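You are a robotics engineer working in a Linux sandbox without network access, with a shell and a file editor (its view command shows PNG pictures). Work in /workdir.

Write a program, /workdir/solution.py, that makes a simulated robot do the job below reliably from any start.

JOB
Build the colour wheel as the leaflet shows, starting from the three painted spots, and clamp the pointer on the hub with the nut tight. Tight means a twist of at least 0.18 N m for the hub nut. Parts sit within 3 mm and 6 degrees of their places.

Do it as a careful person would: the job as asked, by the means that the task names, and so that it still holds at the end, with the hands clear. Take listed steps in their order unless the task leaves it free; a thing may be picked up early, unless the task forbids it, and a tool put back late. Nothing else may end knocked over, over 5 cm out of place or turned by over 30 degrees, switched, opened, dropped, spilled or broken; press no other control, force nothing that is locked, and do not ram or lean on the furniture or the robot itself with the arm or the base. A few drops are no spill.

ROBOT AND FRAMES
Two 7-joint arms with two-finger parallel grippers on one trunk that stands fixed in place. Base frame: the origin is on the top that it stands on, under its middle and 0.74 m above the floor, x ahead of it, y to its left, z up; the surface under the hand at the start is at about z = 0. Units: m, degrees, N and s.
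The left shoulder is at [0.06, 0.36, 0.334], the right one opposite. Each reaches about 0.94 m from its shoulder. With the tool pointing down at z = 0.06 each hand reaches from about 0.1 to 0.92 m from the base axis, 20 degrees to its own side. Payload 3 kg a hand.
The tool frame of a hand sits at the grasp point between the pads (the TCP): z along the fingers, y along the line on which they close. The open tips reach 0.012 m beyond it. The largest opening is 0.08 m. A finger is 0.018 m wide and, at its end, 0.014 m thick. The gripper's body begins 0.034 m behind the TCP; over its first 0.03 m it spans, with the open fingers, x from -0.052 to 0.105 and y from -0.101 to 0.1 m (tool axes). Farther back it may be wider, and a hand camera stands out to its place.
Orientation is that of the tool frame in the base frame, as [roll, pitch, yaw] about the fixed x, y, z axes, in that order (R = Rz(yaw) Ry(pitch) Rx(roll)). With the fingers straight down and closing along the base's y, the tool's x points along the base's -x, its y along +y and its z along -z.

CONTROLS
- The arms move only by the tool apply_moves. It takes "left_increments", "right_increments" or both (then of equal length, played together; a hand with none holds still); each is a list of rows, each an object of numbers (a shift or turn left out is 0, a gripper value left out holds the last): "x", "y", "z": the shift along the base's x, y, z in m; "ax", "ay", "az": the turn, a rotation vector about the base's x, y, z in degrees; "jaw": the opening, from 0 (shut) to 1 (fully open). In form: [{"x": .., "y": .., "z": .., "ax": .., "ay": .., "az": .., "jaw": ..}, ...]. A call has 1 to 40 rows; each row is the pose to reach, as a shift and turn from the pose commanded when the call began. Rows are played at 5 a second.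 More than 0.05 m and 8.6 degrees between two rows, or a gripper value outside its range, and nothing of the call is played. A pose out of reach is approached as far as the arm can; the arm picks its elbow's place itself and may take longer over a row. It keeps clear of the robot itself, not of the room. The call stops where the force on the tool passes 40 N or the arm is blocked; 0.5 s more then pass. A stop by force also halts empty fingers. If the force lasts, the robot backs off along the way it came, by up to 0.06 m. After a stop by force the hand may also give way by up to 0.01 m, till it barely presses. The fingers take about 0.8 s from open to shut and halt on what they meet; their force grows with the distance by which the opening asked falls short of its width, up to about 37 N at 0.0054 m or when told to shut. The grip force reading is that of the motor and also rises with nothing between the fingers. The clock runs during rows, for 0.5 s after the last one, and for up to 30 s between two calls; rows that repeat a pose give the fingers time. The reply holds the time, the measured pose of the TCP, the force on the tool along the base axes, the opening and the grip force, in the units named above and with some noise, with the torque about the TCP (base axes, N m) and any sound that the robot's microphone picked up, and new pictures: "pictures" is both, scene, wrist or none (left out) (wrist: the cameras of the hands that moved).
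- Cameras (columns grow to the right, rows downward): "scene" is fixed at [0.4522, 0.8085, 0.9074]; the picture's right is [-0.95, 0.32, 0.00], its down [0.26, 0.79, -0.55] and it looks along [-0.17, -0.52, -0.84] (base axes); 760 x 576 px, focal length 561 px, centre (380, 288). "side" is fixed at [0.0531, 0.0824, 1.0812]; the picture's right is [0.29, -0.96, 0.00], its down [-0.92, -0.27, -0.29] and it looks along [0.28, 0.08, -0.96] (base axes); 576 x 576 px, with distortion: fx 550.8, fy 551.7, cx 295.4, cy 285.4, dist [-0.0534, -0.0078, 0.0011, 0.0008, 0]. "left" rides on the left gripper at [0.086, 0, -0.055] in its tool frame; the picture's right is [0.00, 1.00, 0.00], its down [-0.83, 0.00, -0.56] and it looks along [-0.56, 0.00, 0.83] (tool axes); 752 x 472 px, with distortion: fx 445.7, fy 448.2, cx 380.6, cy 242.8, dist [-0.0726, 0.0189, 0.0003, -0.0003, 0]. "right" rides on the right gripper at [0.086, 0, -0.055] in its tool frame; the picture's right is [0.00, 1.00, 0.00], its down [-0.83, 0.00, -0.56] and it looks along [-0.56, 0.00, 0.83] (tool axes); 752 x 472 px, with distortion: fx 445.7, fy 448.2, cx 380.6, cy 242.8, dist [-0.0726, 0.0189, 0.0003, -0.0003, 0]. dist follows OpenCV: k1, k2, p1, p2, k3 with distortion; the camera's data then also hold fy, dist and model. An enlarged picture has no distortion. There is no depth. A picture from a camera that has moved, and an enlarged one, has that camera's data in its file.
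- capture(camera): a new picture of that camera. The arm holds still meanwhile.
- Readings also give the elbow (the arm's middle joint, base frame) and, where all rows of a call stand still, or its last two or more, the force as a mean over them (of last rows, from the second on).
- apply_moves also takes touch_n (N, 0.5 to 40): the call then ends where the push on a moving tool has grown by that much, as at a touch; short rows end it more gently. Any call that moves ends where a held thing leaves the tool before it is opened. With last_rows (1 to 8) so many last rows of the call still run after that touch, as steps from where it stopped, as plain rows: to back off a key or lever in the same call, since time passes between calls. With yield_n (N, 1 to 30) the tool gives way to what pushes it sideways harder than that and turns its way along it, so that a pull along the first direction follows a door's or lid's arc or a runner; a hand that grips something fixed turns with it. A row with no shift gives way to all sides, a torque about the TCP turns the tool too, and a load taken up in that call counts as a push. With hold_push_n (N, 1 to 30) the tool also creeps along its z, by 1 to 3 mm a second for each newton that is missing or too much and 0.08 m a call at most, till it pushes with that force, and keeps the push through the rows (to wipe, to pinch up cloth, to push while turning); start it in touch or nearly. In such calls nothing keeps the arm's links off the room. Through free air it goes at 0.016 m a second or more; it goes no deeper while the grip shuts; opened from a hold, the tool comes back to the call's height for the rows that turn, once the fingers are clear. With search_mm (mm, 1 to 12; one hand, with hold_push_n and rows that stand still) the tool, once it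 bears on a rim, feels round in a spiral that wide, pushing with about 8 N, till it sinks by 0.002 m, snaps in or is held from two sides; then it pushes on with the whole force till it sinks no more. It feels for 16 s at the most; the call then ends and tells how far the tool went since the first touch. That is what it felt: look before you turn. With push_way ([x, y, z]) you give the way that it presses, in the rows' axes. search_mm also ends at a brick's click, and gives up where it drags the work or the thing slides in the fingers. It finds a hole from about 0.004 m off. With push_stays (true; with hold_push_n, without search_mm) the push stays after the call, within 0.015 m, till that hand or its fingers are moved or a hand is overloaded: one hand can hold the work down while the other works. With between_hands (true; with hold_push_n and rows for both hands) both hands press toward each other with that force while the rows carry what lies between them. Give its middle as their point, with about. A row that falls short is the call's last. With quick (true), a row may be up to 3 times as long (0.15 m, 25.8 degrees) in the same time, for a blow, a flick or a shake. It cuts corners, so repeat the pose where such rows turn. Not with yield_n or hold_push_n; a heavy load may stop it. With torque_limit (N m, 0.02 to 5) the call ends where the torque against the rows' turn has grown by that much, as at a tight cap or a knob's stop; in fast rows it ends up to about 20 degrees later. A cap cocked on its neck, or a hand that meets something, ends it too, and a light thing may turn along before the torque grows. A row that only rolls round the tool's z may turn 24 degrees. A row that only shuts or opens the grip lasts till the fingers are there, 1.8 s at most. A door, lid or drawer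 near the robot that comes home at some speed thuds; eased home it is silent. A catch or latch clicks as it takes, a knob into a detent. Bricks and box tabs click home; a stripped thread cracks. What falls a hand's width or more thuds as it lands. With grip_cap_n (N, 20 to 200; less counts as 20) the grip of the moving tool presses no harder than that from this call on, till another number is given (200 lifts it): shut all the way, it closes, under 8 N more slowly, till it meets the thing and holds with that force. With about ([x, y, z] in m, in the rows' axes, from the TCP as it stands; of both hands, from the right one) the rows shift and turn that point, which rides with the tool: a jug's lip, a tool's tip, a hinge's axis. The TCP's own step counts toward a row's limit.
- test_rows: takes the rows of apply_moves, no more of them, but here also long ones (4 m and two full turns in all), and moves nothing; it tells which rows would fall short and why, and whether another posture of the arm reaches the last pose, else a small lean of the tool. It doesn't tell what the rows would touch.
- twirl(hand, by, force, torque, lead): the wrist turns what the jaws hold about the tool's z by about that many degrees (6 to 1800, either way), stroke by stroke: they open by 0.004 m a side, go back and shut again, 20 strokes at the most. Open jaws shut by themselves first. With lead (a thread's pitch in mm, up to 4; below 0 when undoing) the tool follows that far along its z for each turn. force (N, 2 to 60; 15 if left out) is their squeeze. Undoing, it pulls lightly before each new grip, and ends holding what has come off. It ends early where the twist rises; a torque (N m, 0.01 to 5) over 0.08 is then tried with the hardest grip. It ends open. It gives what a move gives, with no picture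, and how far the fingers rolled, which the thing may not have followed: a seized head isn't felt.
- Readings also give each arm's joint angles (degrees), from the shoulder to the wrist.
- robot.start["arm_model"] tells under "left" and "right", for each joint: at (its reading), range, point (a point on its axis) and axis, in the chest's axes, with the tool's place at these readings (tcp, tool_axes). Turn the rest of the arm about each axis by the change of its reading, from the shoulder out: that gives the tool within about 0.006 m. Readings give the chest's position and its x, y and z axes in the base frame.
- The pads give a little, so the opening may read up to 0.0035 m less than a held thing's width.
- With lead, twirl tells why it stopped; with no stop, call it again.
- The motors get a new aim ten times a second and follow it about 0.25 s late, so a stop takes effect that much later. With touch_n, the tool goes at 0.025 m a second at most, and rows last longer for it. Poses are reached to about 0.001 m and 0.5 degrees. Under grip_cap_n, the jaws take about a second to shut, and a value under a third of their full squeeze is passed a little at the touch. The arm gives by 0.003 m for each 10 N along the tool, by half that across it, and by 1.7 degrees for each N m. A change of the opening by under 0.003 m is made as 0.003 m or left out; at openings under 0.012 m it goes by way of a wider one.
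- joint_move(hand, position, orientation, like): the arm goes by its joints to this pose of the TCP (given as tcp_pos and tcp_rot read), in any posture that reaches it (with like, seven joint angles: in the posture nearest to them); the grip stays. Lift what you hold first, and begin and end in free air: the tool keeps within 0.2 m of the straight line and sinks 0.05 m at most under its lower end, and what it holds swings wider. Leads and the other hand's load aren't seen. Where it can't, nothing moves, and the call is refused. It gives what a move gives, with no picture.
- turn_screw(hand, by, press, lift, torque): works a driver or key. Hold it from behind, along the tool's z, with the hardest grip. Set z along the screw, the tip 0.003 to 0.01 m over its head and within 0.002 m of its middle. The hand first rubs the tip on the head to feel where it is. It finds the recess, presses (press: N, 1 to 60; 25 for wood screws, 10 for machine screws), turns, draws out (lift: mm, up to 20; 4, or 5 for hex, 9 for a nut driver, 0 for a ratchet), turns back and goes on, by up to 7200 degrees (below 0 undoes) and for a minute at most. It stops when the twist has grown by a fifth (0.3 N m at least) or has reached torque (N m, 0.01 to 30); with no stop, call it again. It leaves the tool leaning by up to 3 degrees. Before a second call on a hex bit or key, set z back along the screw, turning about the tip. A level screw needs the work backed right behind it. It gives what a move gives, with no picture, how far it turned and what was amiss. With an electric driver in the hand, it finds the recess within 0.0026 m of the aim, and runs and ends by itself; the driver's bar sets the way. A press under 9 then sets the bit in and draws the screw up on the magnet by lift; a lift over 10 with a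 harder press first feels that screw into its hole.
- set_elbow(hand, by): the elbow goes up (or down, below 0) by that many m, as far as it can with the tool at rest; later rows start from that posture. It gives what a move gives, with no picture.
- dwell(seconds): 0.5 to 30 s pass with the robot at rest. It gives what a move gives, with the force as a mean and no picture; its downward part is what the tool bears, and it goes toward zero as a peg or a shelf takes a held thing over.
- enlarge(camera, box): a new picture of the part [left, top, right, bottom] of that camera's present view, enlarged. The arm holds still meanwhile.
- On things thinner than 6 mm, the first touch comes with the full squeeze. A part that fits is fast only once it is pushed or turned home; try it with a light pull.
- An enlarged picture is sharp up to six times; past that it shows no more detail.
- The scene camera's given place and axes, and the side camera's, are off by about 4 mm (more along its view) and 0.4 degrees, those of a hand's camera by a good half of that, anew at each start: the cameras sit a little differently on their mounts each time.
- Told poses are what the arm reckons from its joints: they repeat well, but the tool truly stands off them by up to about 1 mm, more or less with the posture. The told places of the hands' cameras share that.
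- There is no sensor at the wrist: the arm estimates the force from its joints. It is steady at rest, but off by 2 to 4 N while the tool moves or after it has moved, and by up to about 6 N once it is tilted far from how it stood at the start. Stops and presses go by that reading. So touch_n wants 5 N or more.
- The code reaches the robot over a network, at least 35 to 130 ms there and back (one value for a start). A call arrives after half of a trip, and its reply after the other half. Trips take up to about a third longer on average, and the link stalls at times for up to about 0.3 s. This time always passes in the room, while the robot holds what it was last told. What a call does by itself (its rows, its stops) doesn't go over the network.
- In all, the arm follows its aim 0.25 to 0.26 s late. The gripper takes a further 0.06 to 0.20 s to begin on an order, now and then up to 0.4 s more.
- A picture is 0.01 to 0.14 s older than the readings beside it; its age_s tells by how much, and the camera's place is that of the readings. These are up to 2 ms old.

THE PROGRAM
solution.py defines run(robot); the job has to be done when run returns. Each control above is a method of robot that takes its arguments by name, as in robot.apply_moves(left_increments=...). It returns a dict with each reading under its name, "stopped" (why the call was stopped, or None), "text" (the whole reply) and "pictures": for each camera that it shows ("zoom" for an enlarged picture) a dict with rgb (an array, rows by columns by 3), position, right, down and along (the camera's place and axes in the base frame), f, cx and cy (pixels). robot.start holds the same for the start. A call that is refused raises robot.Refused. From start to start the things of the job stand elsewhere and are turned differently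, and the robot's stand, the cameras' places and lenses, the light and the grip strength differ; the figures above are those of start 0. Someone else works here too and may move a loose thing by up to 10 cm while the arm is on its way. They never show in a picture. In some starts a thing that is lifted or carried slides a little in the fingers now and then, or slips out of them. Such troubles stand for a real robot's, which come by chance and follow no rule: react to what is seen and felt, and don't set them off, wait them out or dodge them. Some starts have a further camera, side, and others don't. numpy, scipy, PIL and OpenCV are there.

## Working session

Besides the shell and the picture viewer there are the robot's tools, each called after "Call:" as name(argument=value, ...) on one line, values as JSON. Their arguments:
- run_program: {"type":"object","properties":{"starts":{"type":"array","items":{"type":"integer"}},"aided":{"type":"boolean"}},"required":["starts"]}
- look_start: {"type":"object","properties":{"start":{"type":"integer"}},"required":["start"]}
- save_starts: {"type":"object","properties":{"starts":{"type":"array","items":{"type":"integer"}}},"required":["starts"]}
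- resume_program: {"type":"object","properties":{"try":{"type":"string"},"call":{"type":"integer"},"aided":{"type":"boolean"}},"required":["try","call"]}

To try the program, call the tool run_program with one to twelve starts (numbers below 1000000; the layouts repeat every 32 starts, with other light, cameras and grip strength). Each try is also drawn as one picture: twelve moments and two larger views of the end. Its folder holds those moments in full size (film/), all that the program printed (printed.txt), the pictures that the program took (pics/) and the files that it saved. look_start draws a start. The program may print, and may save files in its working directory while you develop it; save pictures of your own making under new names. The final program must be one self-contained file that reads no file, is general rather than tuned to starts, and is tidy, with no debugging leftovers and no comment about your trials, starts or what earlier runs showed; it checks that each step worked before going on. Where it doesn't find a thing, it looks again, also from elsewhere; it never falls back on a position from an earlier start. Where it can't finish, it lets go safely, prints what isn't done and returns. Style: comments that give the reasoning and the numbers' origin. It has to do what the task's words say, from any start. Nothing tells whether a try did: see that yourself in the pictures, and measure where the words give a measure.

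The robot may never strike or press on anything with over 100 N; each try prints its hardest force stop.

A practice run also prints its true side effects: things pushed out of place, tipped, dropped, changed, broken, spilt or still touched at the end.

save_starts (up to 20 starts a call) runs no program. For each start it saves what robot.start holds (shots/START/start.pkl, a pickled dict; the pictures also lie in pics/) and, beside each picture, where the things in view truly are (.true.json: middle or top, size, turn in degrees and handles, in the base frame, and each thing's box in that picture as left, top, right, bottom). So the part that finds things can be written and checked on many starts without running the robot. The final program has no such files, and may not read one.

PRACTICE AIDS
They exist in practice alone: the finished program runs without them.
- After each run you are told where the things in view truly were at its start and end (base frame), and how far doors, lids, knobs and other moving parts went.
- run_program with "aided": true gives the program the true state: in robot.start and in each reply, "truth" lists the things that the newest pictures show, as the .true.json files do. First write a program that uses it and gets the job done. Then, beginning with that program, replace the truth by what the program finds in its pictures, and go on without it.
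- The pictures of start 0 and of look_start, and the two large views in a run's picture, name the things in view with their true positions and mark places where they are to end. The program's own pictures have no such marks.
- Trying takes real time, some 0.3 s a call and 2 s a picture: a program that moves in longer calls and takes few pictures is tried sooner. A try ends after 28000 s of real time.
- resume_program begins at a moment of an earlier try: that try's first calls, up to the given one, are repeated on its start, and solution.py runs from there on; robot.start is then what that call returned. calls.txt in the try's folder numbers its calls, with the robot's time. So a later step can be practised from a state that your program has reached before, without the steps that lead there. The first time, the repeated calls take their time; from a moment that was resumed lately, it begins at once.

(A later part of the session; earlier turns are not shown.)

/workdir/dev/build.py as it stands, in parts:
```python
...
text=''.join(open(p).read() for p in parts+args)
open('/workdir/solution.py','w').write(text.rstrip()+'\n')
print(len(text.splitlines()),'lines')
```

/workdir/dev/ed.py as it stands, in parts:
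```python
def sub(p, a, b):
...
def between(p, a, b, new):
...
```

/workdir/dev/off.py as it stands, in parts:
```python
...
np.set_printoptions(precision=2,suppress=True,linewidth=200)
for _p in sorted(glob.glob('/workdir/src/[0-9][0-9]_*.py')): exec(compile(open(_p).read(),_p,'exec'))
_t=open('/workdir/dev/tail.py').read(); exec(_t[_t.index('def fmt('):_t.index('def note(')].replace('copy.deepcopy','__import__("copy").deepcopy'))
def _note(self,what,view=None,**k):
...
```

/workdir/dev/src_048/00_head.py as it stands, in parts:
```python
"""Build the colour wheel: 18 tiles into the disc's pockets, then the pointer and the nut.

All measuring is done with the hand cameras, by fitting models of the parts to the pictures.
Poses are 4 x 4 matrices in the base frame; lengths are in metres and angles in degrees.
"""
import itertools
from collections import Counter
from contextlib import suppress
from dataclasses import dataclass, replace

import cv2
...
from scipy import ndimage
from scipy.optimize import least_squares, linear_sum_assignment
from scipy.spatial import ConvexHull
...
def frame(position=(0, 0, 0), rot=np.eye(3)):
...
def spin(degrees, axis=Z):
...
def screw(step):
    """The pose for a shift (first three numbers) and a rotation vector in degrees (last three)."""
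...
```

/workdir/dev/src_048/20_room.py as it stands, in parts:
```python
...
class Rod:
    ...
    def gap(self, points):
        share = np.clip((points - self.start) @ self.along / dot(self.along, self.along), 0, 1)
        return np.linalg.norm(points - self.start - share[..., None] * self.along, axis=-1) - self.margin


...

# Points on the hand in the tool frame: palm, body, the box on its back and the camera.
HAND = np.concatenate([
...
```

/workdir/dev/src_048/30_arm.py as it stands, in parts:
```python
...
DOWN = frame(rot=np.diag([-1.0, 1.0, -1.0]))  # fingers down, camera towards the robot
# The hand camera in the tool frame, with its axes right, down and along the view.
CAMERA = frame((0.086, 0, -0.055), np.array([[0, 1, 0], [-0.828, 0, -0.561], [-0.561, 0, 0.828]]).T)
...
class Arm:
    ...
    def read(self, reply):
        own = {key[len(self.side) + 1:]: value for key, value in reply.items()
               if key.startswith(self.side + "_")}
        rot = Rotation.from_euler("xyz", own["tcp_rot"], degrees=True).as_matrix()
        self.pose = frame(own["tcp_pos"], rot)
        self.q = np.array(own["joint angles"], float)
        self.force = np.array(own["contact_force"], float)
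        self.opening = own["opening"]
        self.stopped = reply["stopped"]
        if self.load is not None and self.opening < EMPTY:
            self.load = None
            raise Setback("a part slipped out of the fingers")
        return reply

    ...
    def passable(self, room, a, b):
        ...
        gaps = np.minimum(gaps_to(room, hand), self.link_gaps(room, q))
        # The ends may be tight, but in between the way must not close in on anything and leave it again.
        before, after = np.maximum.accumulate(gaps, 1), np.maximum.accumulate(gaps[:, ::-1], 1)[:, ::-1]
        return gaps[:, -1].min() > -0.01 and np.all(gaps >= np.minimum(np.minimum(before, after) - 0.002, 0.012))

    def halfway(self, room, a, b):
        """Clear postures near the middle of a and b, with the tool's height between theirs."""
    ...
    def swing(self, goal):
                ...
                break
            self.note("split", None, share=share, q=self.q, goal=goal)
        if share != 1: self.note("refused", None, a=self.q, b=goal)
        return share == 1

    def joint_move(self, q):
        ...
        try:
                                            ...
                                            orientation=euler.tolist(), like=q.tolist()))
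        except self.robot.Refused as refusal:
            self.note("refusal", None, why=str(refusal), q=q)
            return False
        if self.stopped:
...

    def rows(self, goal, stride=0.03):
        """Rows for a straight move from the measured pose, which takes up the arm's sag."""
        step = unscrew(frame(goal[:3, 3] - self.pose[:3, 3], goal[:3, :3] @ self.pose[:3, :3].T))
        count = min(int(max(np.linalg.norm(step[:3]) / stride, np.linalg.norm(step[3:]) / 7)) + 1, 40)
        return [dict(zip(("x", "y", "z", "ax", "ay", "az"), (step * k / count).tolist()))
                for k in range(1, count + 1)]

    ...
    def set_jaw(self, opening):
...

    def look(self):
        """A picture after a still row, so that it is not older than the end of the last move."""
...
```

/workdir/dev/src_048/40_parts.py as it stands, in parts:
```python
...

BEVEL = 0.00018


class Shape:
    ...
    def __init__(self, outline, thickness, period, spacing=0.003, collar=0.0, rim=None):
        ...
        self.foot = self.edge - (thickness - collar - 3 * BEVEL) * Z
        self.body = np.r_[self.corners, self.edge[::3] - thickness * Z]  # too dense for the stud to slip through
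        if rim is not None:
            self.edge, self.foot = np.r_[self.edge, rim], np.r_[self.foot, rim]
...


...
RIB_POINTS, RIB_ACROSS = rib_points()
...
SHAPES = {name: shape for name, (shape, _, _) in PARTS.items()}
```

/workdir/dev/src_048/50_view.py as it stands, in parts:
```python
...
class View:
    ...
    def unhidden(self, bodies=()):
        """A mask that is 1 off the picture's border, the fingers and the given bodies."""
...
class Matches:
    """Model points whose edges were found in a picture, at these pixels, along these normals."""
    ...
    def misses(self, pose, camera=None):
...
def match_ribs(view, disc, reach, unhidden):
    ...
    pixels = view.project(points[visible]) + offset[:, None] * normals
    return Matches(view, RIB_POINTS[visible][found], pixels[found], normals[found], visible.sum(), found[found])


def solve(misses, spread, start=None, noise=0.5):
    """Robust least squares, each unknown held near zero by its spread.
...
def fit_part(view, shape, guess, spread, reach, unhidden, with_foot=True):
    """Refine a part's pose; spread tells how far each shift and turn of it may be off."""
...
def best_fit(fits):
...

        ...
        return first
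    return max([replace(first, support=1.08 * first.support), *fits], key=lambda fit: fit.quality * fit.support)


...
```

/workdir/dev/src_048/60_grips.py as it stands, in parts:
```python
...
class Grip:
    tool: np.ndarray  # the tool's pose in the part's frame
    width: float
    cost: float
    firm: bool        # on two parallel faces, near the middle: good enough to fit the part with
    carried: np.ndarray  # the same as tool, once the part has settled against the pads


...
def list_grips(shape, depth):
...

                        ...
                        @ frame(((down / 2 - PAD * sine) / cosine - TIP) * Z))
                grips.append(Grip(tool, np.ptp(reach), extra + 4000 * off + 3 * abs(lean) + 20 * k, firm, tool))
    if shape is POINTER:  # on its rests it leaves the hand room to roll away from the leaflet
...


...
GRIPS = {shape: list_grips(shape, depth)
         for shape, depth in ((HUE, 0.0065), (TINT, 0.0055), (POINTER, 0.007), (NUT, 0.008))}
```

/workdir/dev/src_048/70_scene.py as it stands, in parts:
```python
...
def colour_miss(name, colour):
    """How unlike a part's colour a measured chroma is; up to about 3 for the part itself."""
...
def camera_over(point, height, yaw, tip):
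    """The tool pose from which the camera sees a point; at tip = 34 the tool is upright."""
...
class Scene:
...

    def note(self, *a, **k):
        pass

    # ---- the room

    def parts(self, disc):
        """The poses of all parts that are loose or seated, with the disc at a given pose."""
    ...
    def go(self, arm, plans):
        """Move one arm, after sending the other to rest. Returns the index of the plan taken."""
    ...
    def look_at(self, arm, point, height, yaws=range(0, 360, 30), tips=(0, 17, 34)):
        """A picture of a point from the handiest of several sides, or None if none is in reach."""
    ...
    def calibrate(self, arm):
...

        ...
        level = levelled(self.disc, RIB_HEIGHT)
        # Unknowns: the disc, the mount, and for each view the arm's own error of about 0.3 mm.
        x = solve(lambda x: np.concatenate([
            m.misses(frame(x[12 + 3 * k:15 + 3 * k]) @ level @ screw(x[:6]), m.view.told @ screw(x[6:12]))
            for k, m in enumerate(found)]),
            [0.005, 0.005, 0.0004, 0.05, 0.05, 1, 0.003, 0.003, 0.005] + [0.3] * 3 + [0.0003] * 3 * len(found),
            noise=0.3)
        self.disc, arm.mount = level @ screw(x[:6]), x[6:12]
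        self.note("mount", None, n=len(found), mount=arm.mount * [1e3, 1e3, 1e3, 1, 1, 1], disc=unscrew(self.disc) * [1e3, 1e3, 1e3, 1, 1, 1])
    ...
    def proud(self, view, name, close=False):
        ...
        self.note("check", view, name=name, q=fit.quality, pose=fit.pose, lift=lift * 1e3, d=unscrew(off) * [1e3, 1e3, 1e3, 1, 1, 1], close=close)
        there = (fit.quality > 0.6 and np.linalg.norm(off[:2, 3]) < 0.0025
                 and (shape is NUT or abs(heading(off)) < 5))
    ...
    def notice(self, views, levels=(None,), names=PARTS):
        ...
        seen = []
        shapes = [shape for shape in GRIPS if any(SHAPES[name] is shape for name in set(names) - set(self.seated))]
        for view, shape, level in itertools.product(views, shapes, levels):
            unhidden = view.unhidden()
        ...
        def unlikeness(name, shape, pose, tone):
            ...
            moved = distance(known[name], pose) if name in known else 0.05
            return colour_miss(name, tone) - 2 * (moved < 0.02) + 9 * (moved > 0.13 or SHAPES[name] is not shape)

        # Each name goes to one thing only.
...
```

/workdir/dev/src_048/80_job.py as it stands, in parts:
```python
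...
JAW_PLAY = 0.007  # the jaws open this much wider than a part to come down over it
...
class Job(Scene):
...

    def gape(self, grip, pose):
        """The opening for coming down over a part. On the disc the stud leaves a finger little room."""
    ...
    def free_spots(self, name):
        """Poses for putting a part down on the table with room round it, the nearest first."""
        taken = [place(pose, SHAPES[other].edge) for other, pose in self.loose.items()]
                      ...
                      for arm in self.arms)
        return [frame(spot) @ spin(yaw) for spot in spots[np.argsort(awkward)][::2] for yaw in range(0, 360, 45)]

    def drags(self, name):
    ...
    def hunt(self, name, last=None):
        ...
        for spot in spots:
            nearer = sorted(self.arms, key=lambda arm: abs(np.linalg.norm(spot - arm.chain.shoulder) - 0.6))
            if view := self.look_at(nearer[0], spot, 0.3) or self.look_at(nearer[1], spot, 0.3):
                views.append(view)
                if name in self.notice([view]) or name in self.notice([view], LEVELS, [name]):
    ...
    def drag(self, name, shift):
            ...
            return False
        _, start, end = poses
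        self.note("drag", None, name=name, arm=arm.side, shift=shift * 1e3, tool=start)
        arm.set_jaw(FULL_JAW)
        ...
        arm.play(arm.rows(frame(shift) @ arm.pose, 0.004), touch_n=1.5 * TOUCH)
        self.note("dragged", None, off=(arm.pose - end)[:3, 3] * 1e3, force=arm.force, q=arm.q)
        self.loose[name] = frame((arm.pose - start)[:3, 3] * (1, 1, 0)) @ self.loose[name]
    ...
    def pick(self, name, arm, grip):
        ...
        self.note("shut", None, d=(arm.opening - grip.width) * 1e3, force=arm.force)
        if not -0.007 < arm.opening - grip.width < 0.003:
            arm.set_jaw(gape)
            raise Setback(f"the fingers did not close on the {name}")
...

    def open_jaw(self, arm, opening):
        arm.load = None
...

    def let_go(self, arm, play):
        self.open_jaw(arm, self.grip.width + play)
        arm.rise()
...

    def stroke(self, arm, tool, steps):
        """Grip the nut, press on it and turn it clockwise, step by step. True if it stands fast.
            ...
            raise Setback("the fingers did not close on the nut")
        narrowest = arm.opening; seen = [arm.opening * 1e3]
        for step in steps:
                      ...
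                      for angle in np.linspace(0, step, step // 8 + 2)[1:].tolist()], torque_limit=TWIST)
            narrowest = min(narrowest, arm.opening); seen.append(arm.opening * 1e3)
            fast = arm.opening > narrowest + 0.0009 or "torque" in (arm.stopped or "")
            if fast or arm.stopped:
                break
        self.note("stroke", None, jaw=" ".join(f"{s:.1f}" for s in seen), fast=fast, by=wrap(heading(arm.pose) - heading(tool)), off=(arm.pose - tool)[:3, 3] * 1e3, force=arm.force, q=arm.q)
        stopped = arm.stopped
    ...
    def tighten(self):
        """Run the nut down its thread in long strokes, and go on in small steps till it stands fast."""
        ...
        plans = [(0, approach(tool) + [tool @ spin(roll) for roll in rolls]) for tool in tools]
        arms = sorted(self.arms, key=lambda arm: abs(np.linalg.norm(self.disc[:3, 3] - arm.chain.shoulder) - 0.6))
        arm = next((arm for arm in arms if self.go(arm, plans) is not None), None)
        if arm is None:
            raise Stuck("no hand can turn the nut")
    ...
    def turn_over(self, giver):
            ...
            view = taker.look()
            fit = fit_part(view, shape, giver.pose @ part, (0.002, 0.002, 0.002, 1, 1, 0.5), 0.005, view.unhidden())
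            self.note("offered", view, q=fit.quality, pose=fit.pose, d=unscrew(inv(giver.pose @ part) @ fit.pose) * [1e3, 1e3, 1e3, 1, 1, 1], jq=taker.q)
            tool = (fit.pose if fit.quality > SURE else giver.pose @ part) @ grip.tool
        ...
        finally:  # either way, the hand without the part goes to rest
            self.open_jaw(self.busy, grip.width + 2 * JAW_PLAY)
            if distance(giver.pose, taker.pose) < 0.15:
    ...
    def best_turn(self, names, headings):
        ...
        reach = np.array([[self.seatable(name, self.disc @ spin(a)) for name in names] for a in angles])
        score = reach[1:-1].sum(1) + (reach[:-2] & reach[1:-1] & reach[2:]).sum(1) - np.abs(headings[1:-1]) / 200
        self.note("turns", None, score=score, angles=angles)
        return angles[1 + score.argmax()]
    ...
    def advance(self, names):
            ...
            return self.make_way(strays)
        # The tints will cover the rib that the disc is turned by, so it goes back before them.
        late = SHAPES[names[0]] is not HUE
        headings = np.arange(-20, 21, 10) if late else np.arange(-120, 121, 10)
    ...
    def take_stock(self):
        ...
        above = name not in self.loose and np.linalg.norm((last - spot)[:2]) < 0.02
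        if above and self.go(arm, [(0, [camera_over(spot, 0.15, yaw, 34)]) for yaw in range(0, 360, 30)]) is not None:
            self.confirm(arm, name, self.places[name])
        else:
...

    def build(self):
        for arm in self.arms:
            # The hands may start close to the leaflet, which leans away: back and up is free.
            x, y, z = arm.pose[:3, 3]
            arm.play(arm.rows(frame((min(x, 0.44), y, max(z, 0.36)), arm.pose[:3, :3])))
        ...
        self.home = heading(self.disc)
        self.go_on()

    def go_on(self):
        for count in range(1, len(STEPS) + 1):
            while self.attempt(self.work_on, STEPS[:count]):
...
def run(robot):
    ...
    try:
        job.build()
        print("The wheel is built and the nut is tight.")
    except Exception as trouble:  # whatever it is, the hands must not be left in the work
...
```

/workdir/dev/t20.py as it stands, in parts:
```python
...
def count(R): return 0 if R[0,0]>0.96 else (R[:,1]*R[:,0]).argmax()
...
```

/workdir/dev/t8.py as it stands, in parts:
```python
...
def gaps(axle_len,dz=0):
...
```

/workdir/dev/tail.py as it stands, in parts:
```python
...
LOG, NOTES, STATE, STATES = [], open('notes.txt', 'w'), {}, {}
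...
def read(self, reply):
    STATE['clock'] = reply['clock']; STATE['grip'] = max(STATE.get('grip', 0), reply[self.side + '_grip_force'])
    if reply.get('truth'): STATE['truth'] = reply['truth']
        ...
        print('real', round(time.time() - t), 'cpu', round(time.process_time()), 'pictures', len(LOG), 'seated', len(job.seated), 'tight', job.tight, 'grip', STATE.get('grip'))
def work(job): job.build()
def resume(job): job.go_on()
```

View /workdir/view/final_b.png

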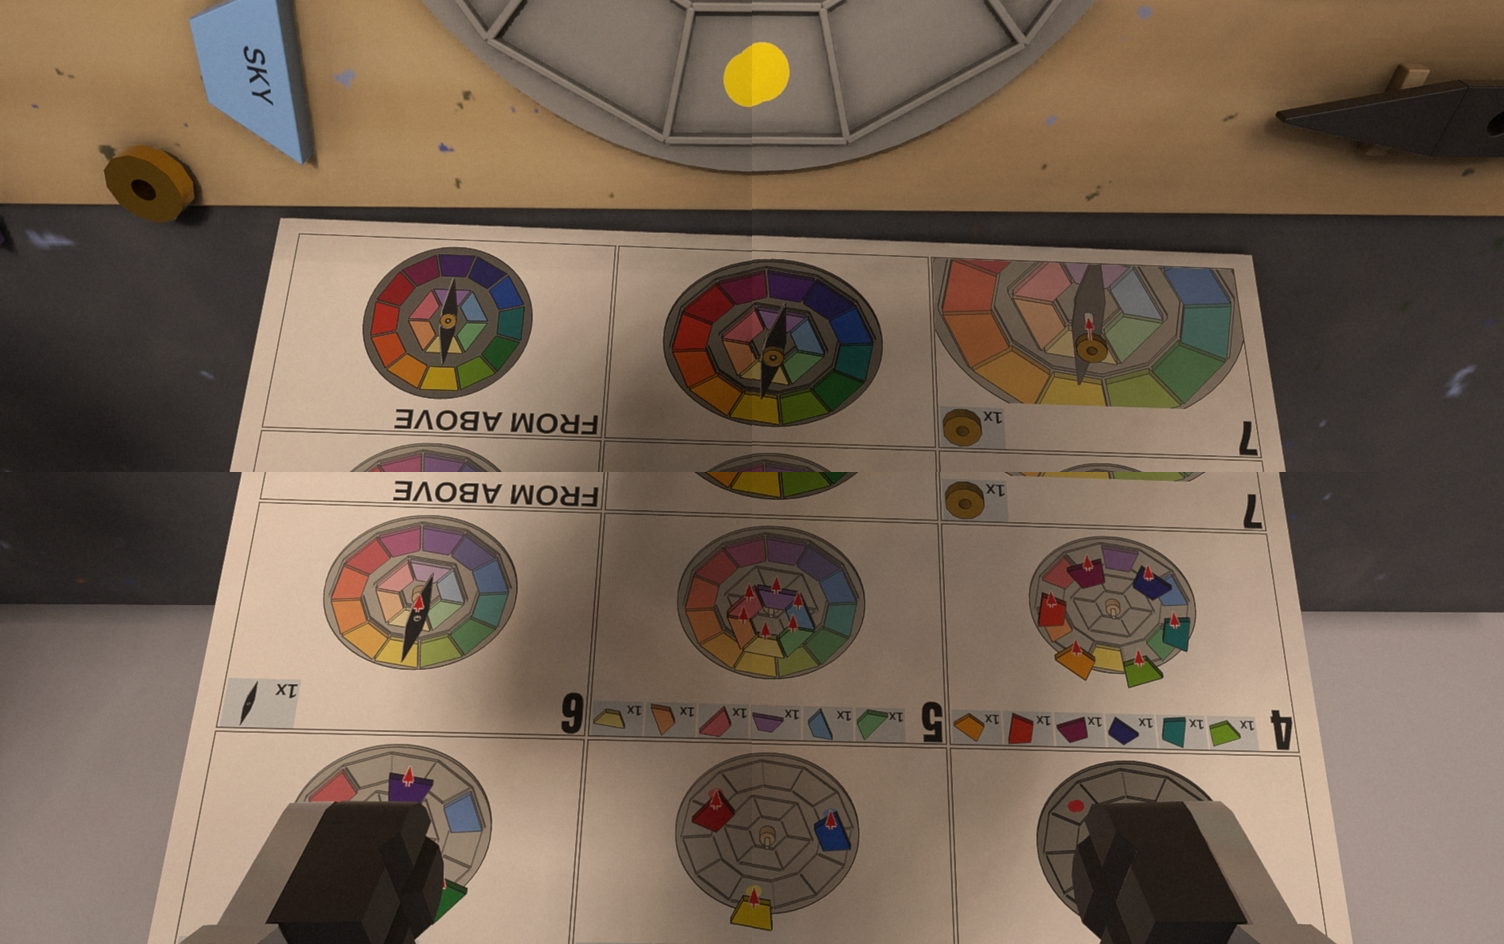

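```bash
cd /workdir && cat > dev/e1.py <<'E'
exec(open('/workdir/dev/ed.py').read())
between('src/00_head.py', '"""Build the colour wheel', 'import itertools', '''"""Build the colour wheel: 18 tiles into the disc's pockets, then the pointer and the nut.

All measuring is done with the hand cameras, by fitting models of the parts to the pictures.
Each part is looked at before it is taken, in the hand above its place, and after it is let go.
A part that no grip can take straight to its place is shifted first, or the disc is turned.
After a slip, or where a part has been moved, the scene is looked over and the step planned anew.

Poses are 4 x 4 matrices in the base frame; lengths are in metres and angles in degrees.
"""
''')
sub('src/20_room.py', "# Points on the hand in the tool frame: palm, body, the box on its back and the camera.",
    "# Points on the hand in the tool frame, after the gripper's stated size and its look in pictures:\n# palm, body, the box on its back and the camera.")
sub('src/20_room.py', "        return np.linalg.norm(points - self.start - share[..., None] * self.along, axis=-1) - self.margin",
    "        nearest = self.start + share[..., None] * self.along\n        return np.linalg.norm(points - nearest, axis=-1) - self.margin")
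sub('src/30_arm.py', "# The hand camera in the tool frame, with its axes right, down and along the view.",
    "# The hand camera's stated place in the tool frame, with its axes right, down and along the view.")
sub('src/30_arm.py', '''                break
            self.note("split", None, share=share, q=self.q, goal=goal)
        if share != 1: self.note("refused", None, a=self.q, b=goal)
''', '''                break
        self.note("swing", None, share=share)
''')
sub('src/30_arm.py', '''        except self.robot.Refused as refusal:
            self.note("refusal", None, why=str(refusal), q=q)
            return False''', '''        except self.robot.Refused:
            self.note("refusal", None, q=q)
            return False''')
sub('src/30_arm.py', '''        # The ends may be tight, but in between the way must not close in on anything and leave it again.
        before, after = np.maximum.accumulate(gaps, 1), np.maximum.accumulate(gaps[:, ::-1], 1)[:, ::-1]
        return gaps[:, -1].min() > -0.01 and np.all(gaps >= np.minimum(np.minimum(before, after) - 0.002, 0.012))
''', '''        # The ends may be tight, but in between the way must not close in on anything and leave it again.
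        before, after = np.maximum.accumulate(gaps, 1), np.maximum.accumulate(gaps[:, ::-1], 1)[:, ::-1]
        needed = np.minimum(np.minimum(before, after) - 0.002, 0.012)
        return gaps[:, -1].min() > -0.01 and np.all(gaps >= needed)
''')
sub('src/30_arm.py', '''        """Rows for a straight move from the measured pose, which takes up the arm's sag."""
''', '''        """Rows for a straight move from the measured pose, which takes up the arm's sag.

        A call takes up to 40 rows of at most 0.05 m and 8.6 degrees each.
        """
''')
sub('src/40_parts.py', "BEVEL = 0.00018\n", "# The kit's sizes and colours are measured from close pictures of its parts.\nBEVEL = 0.00018  # by which the rounding of an edge draws it in\n")
sub('src/40_parts.py', "        self.body = np.r_[self.corners, self.edge[::3] - thickness * Z]  # too dense for the stud to slip through\n",
    "        # For route planning: points too dense for the stud to slip through.\n        self.body = np.r_[self.corners, self.edge[::3] - thickness * Z]\n")
sub('src/50_view.py', '''    return Matches(view, RIB_POINTS[visible][found], pixels[found], normals[found], visible.sum(), found[found])''',
 '''    return Matches(view, RIB_POINTS[visible][found], pixels[found], normals[found],
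                   visible.sum(), found[found])''')
sub('src/50_view.py', '''    return max([replace(first, support=1.08 * first.support), *fits], key=lambda fit: fit.quality * fit.support)''',
 '''    favoured = replace(first, support=1.08 * first.support)
    return max([favoured, *fits], key=lambda fit: fit.quality * fit.support)''')
sub('src/60_grips.py', '''                grips.append(Grip(tool, np.ptp(reach), extra + 4000 * off + 3 * abs(lean) + 20 * k, firm, tool))''',
 '''                cost = extra + 4000 * off + 3 * abs(lean) + 20 * k
                grips.append(Grip(tool, np.ptp(reach), cost, firm, tool))''')
sub('src/60_grips.py', '''    tool: np.ndarray  # the tool's pose in the part's frame
    width: float
    cost: float
    firm: bool        # on two parallel faces, near the middle: good enough to fit the part with
''', '''    tool: np.ndarray     # the tool's pose in the part's frame
    width: float
    cost: float          # 0 for an upright hand at the middle of two parallel faces
    firm: bool           # on parallel faces, near the middle: good enough to fit the part with
''')
sub('src/70_scene.py', '''        shapes = [shape for shape in GRIPS if any(SHAPES[name] is shape for name in set(names) - set(self.seated))]
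''', '''        wanted = {SHAPES[name] for name in names if name not in self.seated}
        shapes = [shape for shape in GRIPS if shape in wanted]
''')
sub('src/70_scene.py', '''            return colour_miss(name, tone) - 2 * (moved < 0.02) + 9 * (moved > 0.13 or SHAPES[name] is not shape)
''', '''            ruled_out = moved > 0.13 or SHAPES[name] is not shape
            return colour_miss(name, tone) - 2 * (moved < 0.02) + 9 * ruled_out
''')
sub('src/70_scene.py', '''        # Unknowns: the disc, the mount, and for each view the arm's own error of about 0.3 mm.
        x = solve(lambda x: np.concatenate([
            m.misses(frame(x[12 + 3 * k:15 + 3 * k]) @ level @ screw(x[:6]), m.view.told @ screw(x[6:12]))
            for k, m in enumerate(found)]),
            [0.005, 0.005, 0.0004, 0.05, 0.05, 1, 0.003, 0.003, 0.005] + [0.3] * 3 + [0.0003] * 3 * len(found),
            noise=0.3)
''', '''        # Unknowns: the disc; the mount, which is stated to be off by about 3 mm and 0.3 degrees;
        # and for each view the arm's own error of about 0.3 mm.
        spread = ([0.005, 0.005, 0.0004, 0.05, 0.05, 1] + [0.003, 0.003, 0.005, 0.3, 0.3, 0.3]
                  + [0.0003] * 3 * len(found))
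        x = solve(lambda x: np.concatenate([
            m.misses(frame(x[12 + 3 * k:15 + 3 * k]) @ level @ screw(x[:6]), m.view.told @ screw(x[6:12]))
            for k, m in enumerate(found)]), spread, noise=0.3)
''')
sub('src/70_scene.py', '''        there = (fit.quality > 0.6 and''', '''        # A little stricter than the 3 mm and 6 degrees that the job allows.
        there = (fit.quality > 0.6 and''')
sub('src/80_job.py', '''        return [frame(spot) @ spin(yaw) for spot in spots[np.argsort(awkward)][::2] for yaw in range(0, 360, 45)]''',
 '''        return [frame(spot) @ spin(yaw)
                for spot in spots[np.argsort(awkward)][::2] for yaw in range(0, 360, 45)]''')
sub('src/80_job.py', '"""Poses for putting a part down on the table with room round it, the nearest first."""', '"""Poses for putting a part down on the table with room round it, the handiest first."""')
sub('src/80_job.py', "        _, start, end = poses\n", "        start = poses[1]\n")
sub('src/80_job.py', 'self.note("dragged", None, off=(arm.pose - end)[:3, 3] * 1e3,', 'self.note("dragged", None, off=(arm.pose - poses[2])[:3, 3] * 1e3,')
sub('src/80_job.py', "narrowest = arm.opening; seen = [arm.opening * 1e3]", "narrowest = arm.opening")
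sub('src/80_job.py', "narrowest = min(narrowest, arm.opening); seen.append(arm.opening * 1e3)", "narrowest = min(narrowest, arm.opening)")
sub('src/80_job.py', '''jaw=" ".join(f"{s:.1f}" for s in seen), ''', '''jaw=(narrowest * 1e3, arm.opening * 1e3), ''')
sub('src/80_job.py', '''            fast = arm.opening > narrowest + 0.0009''', '''            # The nut is 1 mm wider over its corners than over its flats.
            fast = arm.opening > narrowest + 0.0009''')
sub('src/80_job.py', '''        if not -0.007 < arm.opening - grip.width < 0.003:
''', '''        # The pads give by up to 3.5 mm, and a part taken by its corners may turn to a narrower side.
        if not -0.007 < arm.opening - grip.width < 0.003:
''')
sub('src/80_job.py', '''        arms = sorted(self.arms, key=lambda arm: abs(np.linalg.norm(self.disc[:3, 3] - arm.chain.shoulder) - 0.6))
        arm = next((arm for arm in arms if self.go(arm, plans) is not None), None)
''', '''        arm = next((arm for arm in self.handiest(self.disc[:3, 3]) if self.go(arm, plans) is not None), None)
''')
sub('src/80_job.py', '''            nearer = sorted(self.arms, key=lambda arm: abs(np.linalg.norm(spot - arm.chain.shoulder) - 0.6))
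            if view := self.look_at(nearer[0], spot, 0.3) or self.look_at(nearer[1], spot, 0.3):
''', '''            first, second = self.handiest(spot)
            if view := self.look_at(first, spot, 0.3) or self.look_at(second, spot, 0.3):
''')
sub('src/80_job.py', '''    def gape(self, grip, pose):''', '''    def handiest(self, point):
        """Both arms, that one first which has a point nearer to two thirds of its reach."""
        return sorted(self.arms, key=lambda arm: abs(np.linalg.norm(point - arm.chain.shoulder) - 0.6))

    def gape(self, grip, pose):''')
sub('src/80_job.py', '''            fit = fit_part(view, shape, giver.pose @ part, (0.002, 0.002, 0.002, 1, 1, 0.5), 0.005, view.unhidden())
''', '''            spread = (0.002, 0.002, 0.002, 1, 1, 0.5)  # the errors of two arms and a grip add up
            fit = fit_part(view, shape, giver.pose @ part, spread, 0.005, view.unhidden())
''')
sub('src/80_job.py', '''        score = reach[1:-1].sum(1) + (reach[:-2] & reach[1:-1] & reach[2:]).sum(1) - np.abs(headings[1:-1]) / 200
''', '''        safe = reach[:-2] & reach[1:-1] & reach[2:]
        score = reach[1:-1].sum(1) + safe.sum(1) - np.abs(headings[1:-1]) / 200
''')
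sub('src/80_job.py', '''        # The tints will cover the rib that the disc is turned by, so it goes back before them.
''', '''        # The disc must end within 30 degrees of how it lay. The tints will cover the rib that it
        # is turned by, so it goes back before them.
''')
sub('src/80_job.py', '''        if above and self.go(arm, [(0, [camera_over(spot, 0.15, yaw, 34)]) for yaw in range(0, 360, 30)]) is not None:
''', '''        close_looks = [(0, [camera_over(spot, 0.15, yaw, 34)]) for yaw in range(0, 360, 30)]
        if above and self.go(arm, close_looks) is not None:
''')
sub('src/80_job.py', '''    def build(self):
        for arm in self.arms:''', '''    def prepare(self):
        """Get the hands out of the way and take in the table."""
        for arm in self.arms:''')
sub('src/80_job.py', '''        self.go_on()

    def go_on(self):
''', '''
    def build(self):
        """The leaflet's steps in their order; all that is in place is checked after each."""
''')
sub('src/80_job.py', '''        job.build()
''', '''        job.prepare()
        job.build()
''')
sub('dev/tail.py', "def work(job): job.build()\ndef resume(job): job.go_on()", "def work(job): job.prepare(); job.build()\ndef resume(job): job.build()")
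E
python3 dev/e1.py && cat > dev/final.py <<'E'
import glob, re, ast
text = ''.join(open(p).read() for p in sorted(glob.glob('/workdir/src/[0-9][0-9]_*.py')))
stub = "    def note(self, *a, **k):\n        pass\n\n"
assert text.count(stub) == 1
text = text.replace(stub, '')
text = ''.join(l for l in text.splitlines(True) if not l.strip().startswith('self.note('))
assert 'note' not in text
text = text.rstrip() + '\n'
tree = ast.parse(text)
open('/workdir/solution.py', 'w').write(text)
print(len(text.splitlines()), 'lines; longest', max(map(len, text.splitlines())))
for i, l in enumerate(text.splitlines(), 1):
    if len(l) > 110 or l != l.rstrip(): print(i, len(l), l)
# unused locals, arguments, globals, methods
for f in ast.walk(tree):
    if isinstance(f, ast.FunctionDef):
        stores = {n.id for n in ast.walk(f) if isinstance(n, ast.Name) and isinstance(n.ctx, ast.Store)} | {a.arg for a in f.args.args}
        loads = {n.id for n in ast.walk(f) if isinstance(n, ast.Name) and isinstance(n.ctx, ast.Load)}
        if stores - loads - {'_'}: print('unused in', f.name, stores - loads - {'_'})
        if len(re.findall(r'\b' + f.name + r'\b', text)) < 2 and f.name not in ('run',): print('never called', f.name)
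for n in tree.body:
    for t in ast.walk(n) if isinstance(n, (ast.Assign, ast.Import, ast.ImportFrom)) else []:
        name = t.id if isinstance(t, ast.Name) and isinstance(t.ctx, ast.Store) else (t.asname or t.name) if isinstance(t, ast.alias) else None
        if name and len(re.findall(r'\b' + name + r'\b', text)) < 2: print('unused global', name)
for a in set(re.findall(r'self\.(\w+) *(?:,[^=\n]*)?= ', text)):
    if len(re.findall(r'\.' + a + r'\b', text)) < 2: print('unused attribute', a)
E
python3 dev/final.py; grep -n "go_on\|\.build()" dev/*.py | head
```

```text
2022 lines; longest 111
1672 111         """Count a part as seated if a close look bears that out. The nut gets its look before it is turned."""
unused in open_jaw {'self'}
unused in stroke {'self'}
unused global least_squares
unused attribute force
dev/e1.py:137:sub('src/80_job.py', '''        self.go_on()
dev/e1.py:139:    def go_on(self):
dev/e1.py:144:sub('src/80_job.py', '''        job.build()
dev/e1.py:146:        job.build()
dev/e1.py:148:sub('dev/tail.py', "def work(job): job.build()\ndef resume(job): job.go_on()", "def work(job): job.prepare(); job.build()\ndef resume(job): job.build()")
dev/tail.py:81:def work(job): job.prepare(); job.build()
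dev/tail.py:82:def resume(job): job.build()
dev/x1.py:1:def go_on(self):
dev/x1.py:5:Job.go_on = go_on
dev/x3.py:1:def go_on(self):
```

```bash
cd /workdir && cat > dev/e1.py <<'E'
exec(open('/workdir/dev/ed.py').read())
sub('src/00_head.py', "from scipy.optimize import least_squares, linear_sum_assignment", "from scipy.optimize import linear_sum_assignment")
sub('src/30_arm.py', '''        self.force = np.array(own["contact_force"], float)\n''', '')
sub('dev/tail.py', "    STATE['clock'] = reply['clock'];", "    self.force = np.array(reply[self.side + '_contact_force'], float)\n    STATE['clock'] = reply['clock'];")
between('src/80_job.py', "    def open_jaw(self, arm, opening):", "    def let_go(", "")
sub('src/30_arm.py', "    def look(self):", '''    def release(self, opening):
        self.load = None
        for _ in range(3):  # a stop by force halts the fingers too
            self.set_jaw(opening)
            if not self.stopped:
                break

    def look(self):''')
sub('src/80_job.py', "self.open_jaw(arm, self.grip.width + play)", "arm.release(self.grip.width + play)")
sub('src/80_job.py', "self.open_jaw(self.busy, grip.width + 2 * JAW_PLAY)", "self.busy.release(grip.width + 2 * JAW_PLAY)")
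sub('src/80_job.py', "    def stroke(self, arm, tool, steps):", "    @staticmethod\n    def stroke(arm, tool, steps):")
sub('src/80_job.py', 'self.note("stroke"', 'arm.note("stroke"')
sub('src/80_job.py', '"""Count a part as seated if a close look bears that out. The nut gets its look before it is turned."""', '"""Count a part as seated if a close look bears that out. The nut gets its look in tighten."""')
sub('dev/final.py', "startswith('self.note(')", "startswith(('self.note(', 'arm.note('))")
E
python3 dev/e1.py; sed -i 's/go_on/build/g' dev/x*.py; grep -n "open_jaw" src/*.py dev/x*.py; python3 dev/final.py && python3 -c "
import sys; sys.dont_write_bytecode=True
import solution; print('ok')" && grep -n -i "start\b\|trial\|debug\|todo\|test\|earlier\| run" solution.py | head -40; cp solution.py dev/final_049.py
```

```text
dev/x6.py:19:                self.open_jaw(arm, arm.opening + 0.012); arm.slide(raised(arm.pose, 0.06)); self.upturned = False
2022 lines; longest 110
ok
112:def ring(radius, count, start=0.0):
114:    return radius * turn(Z, start + np.arange(count) * 360 / count)[:, :, 0]
124:    """Forward and closed-form inverse kinematics of one arm, from robot.start["arm_model"]."""
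140:        """For postures q (n x 7): how each link has moved since the start (n x 7 x 4 x 4)."""
190:def two_turns(first, second, start, goal):
191:    """Both pairs of angles with turn(first) @ turn(second) @ start = goal, for square axes."""
192:    a, b = dot(goal, first), dot(start, second)
197:        yield angle_about(first, between, goal), angle_about(second, start, between), rest > 0
217:    def __init__(self, start, end, radius):
218:        self.start, self.along = np.array(start, float), np.subtract(end, start)
220:        self.low, self.high = np.minimum(start, end), np.maximum(start, end)
223:        share = np.clip((points - self.start) @ self.along / dot(self.along, self.along), 0, 1)
224:        nearest = self.start + share[..., None] * self.along
294:    """One arm: its latest readings, the planning of its moves, and its camera."""
297:        start = robot.start
299:        self.chain = chain = Chain(start["arm_model"][side], np.array(start["chest position"]),
300:                                   start["chest axes"])
302:        # Balls round elbow, forearm and wrist, as (link, centre at the start, radius).
312:        self.read(start)
750:def solve(misses, spread, start=None, noise=0.5):
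756:    x = np.zeros(len(spread)) if start is None else start / spread
965:# The leaflet's steps. The hues run round the disc in the order of PARTS, from yellow by way of
1311:        shortest, longest = (0.11, 0.19) if name == "pointer" else (0.018, 0.085)
1319:            if shortest < length < longest and 0.006 < width < 0.06 and not self.on_mark(pose):
1340:STROKE = 120      # well under half a turn, so that the shortest way back is the way it came
1364:        self.home = None       # the disc's heading at the start
1539:                _, start, end = plans[taken][1]
1541:                arm.lower(start)
1555:        start = poses[1]
1559:        arm.slide(raised(start, 0.012))
1560:        left = arm.lower(start, 0.008)
1566:        self.loose[name] = frame((arm.pose - start)[:3, 3] * (1, 1, 0)) @ self.loose[name]
1609:        fit = best_fit(fit_from(*start) for start in [(frame(), 1)] + [(slide, 5) for slide in slides])
1970:            # The hands may start close to the leaflet, which leans away: back and up is free.
2013:def run(robot):
```

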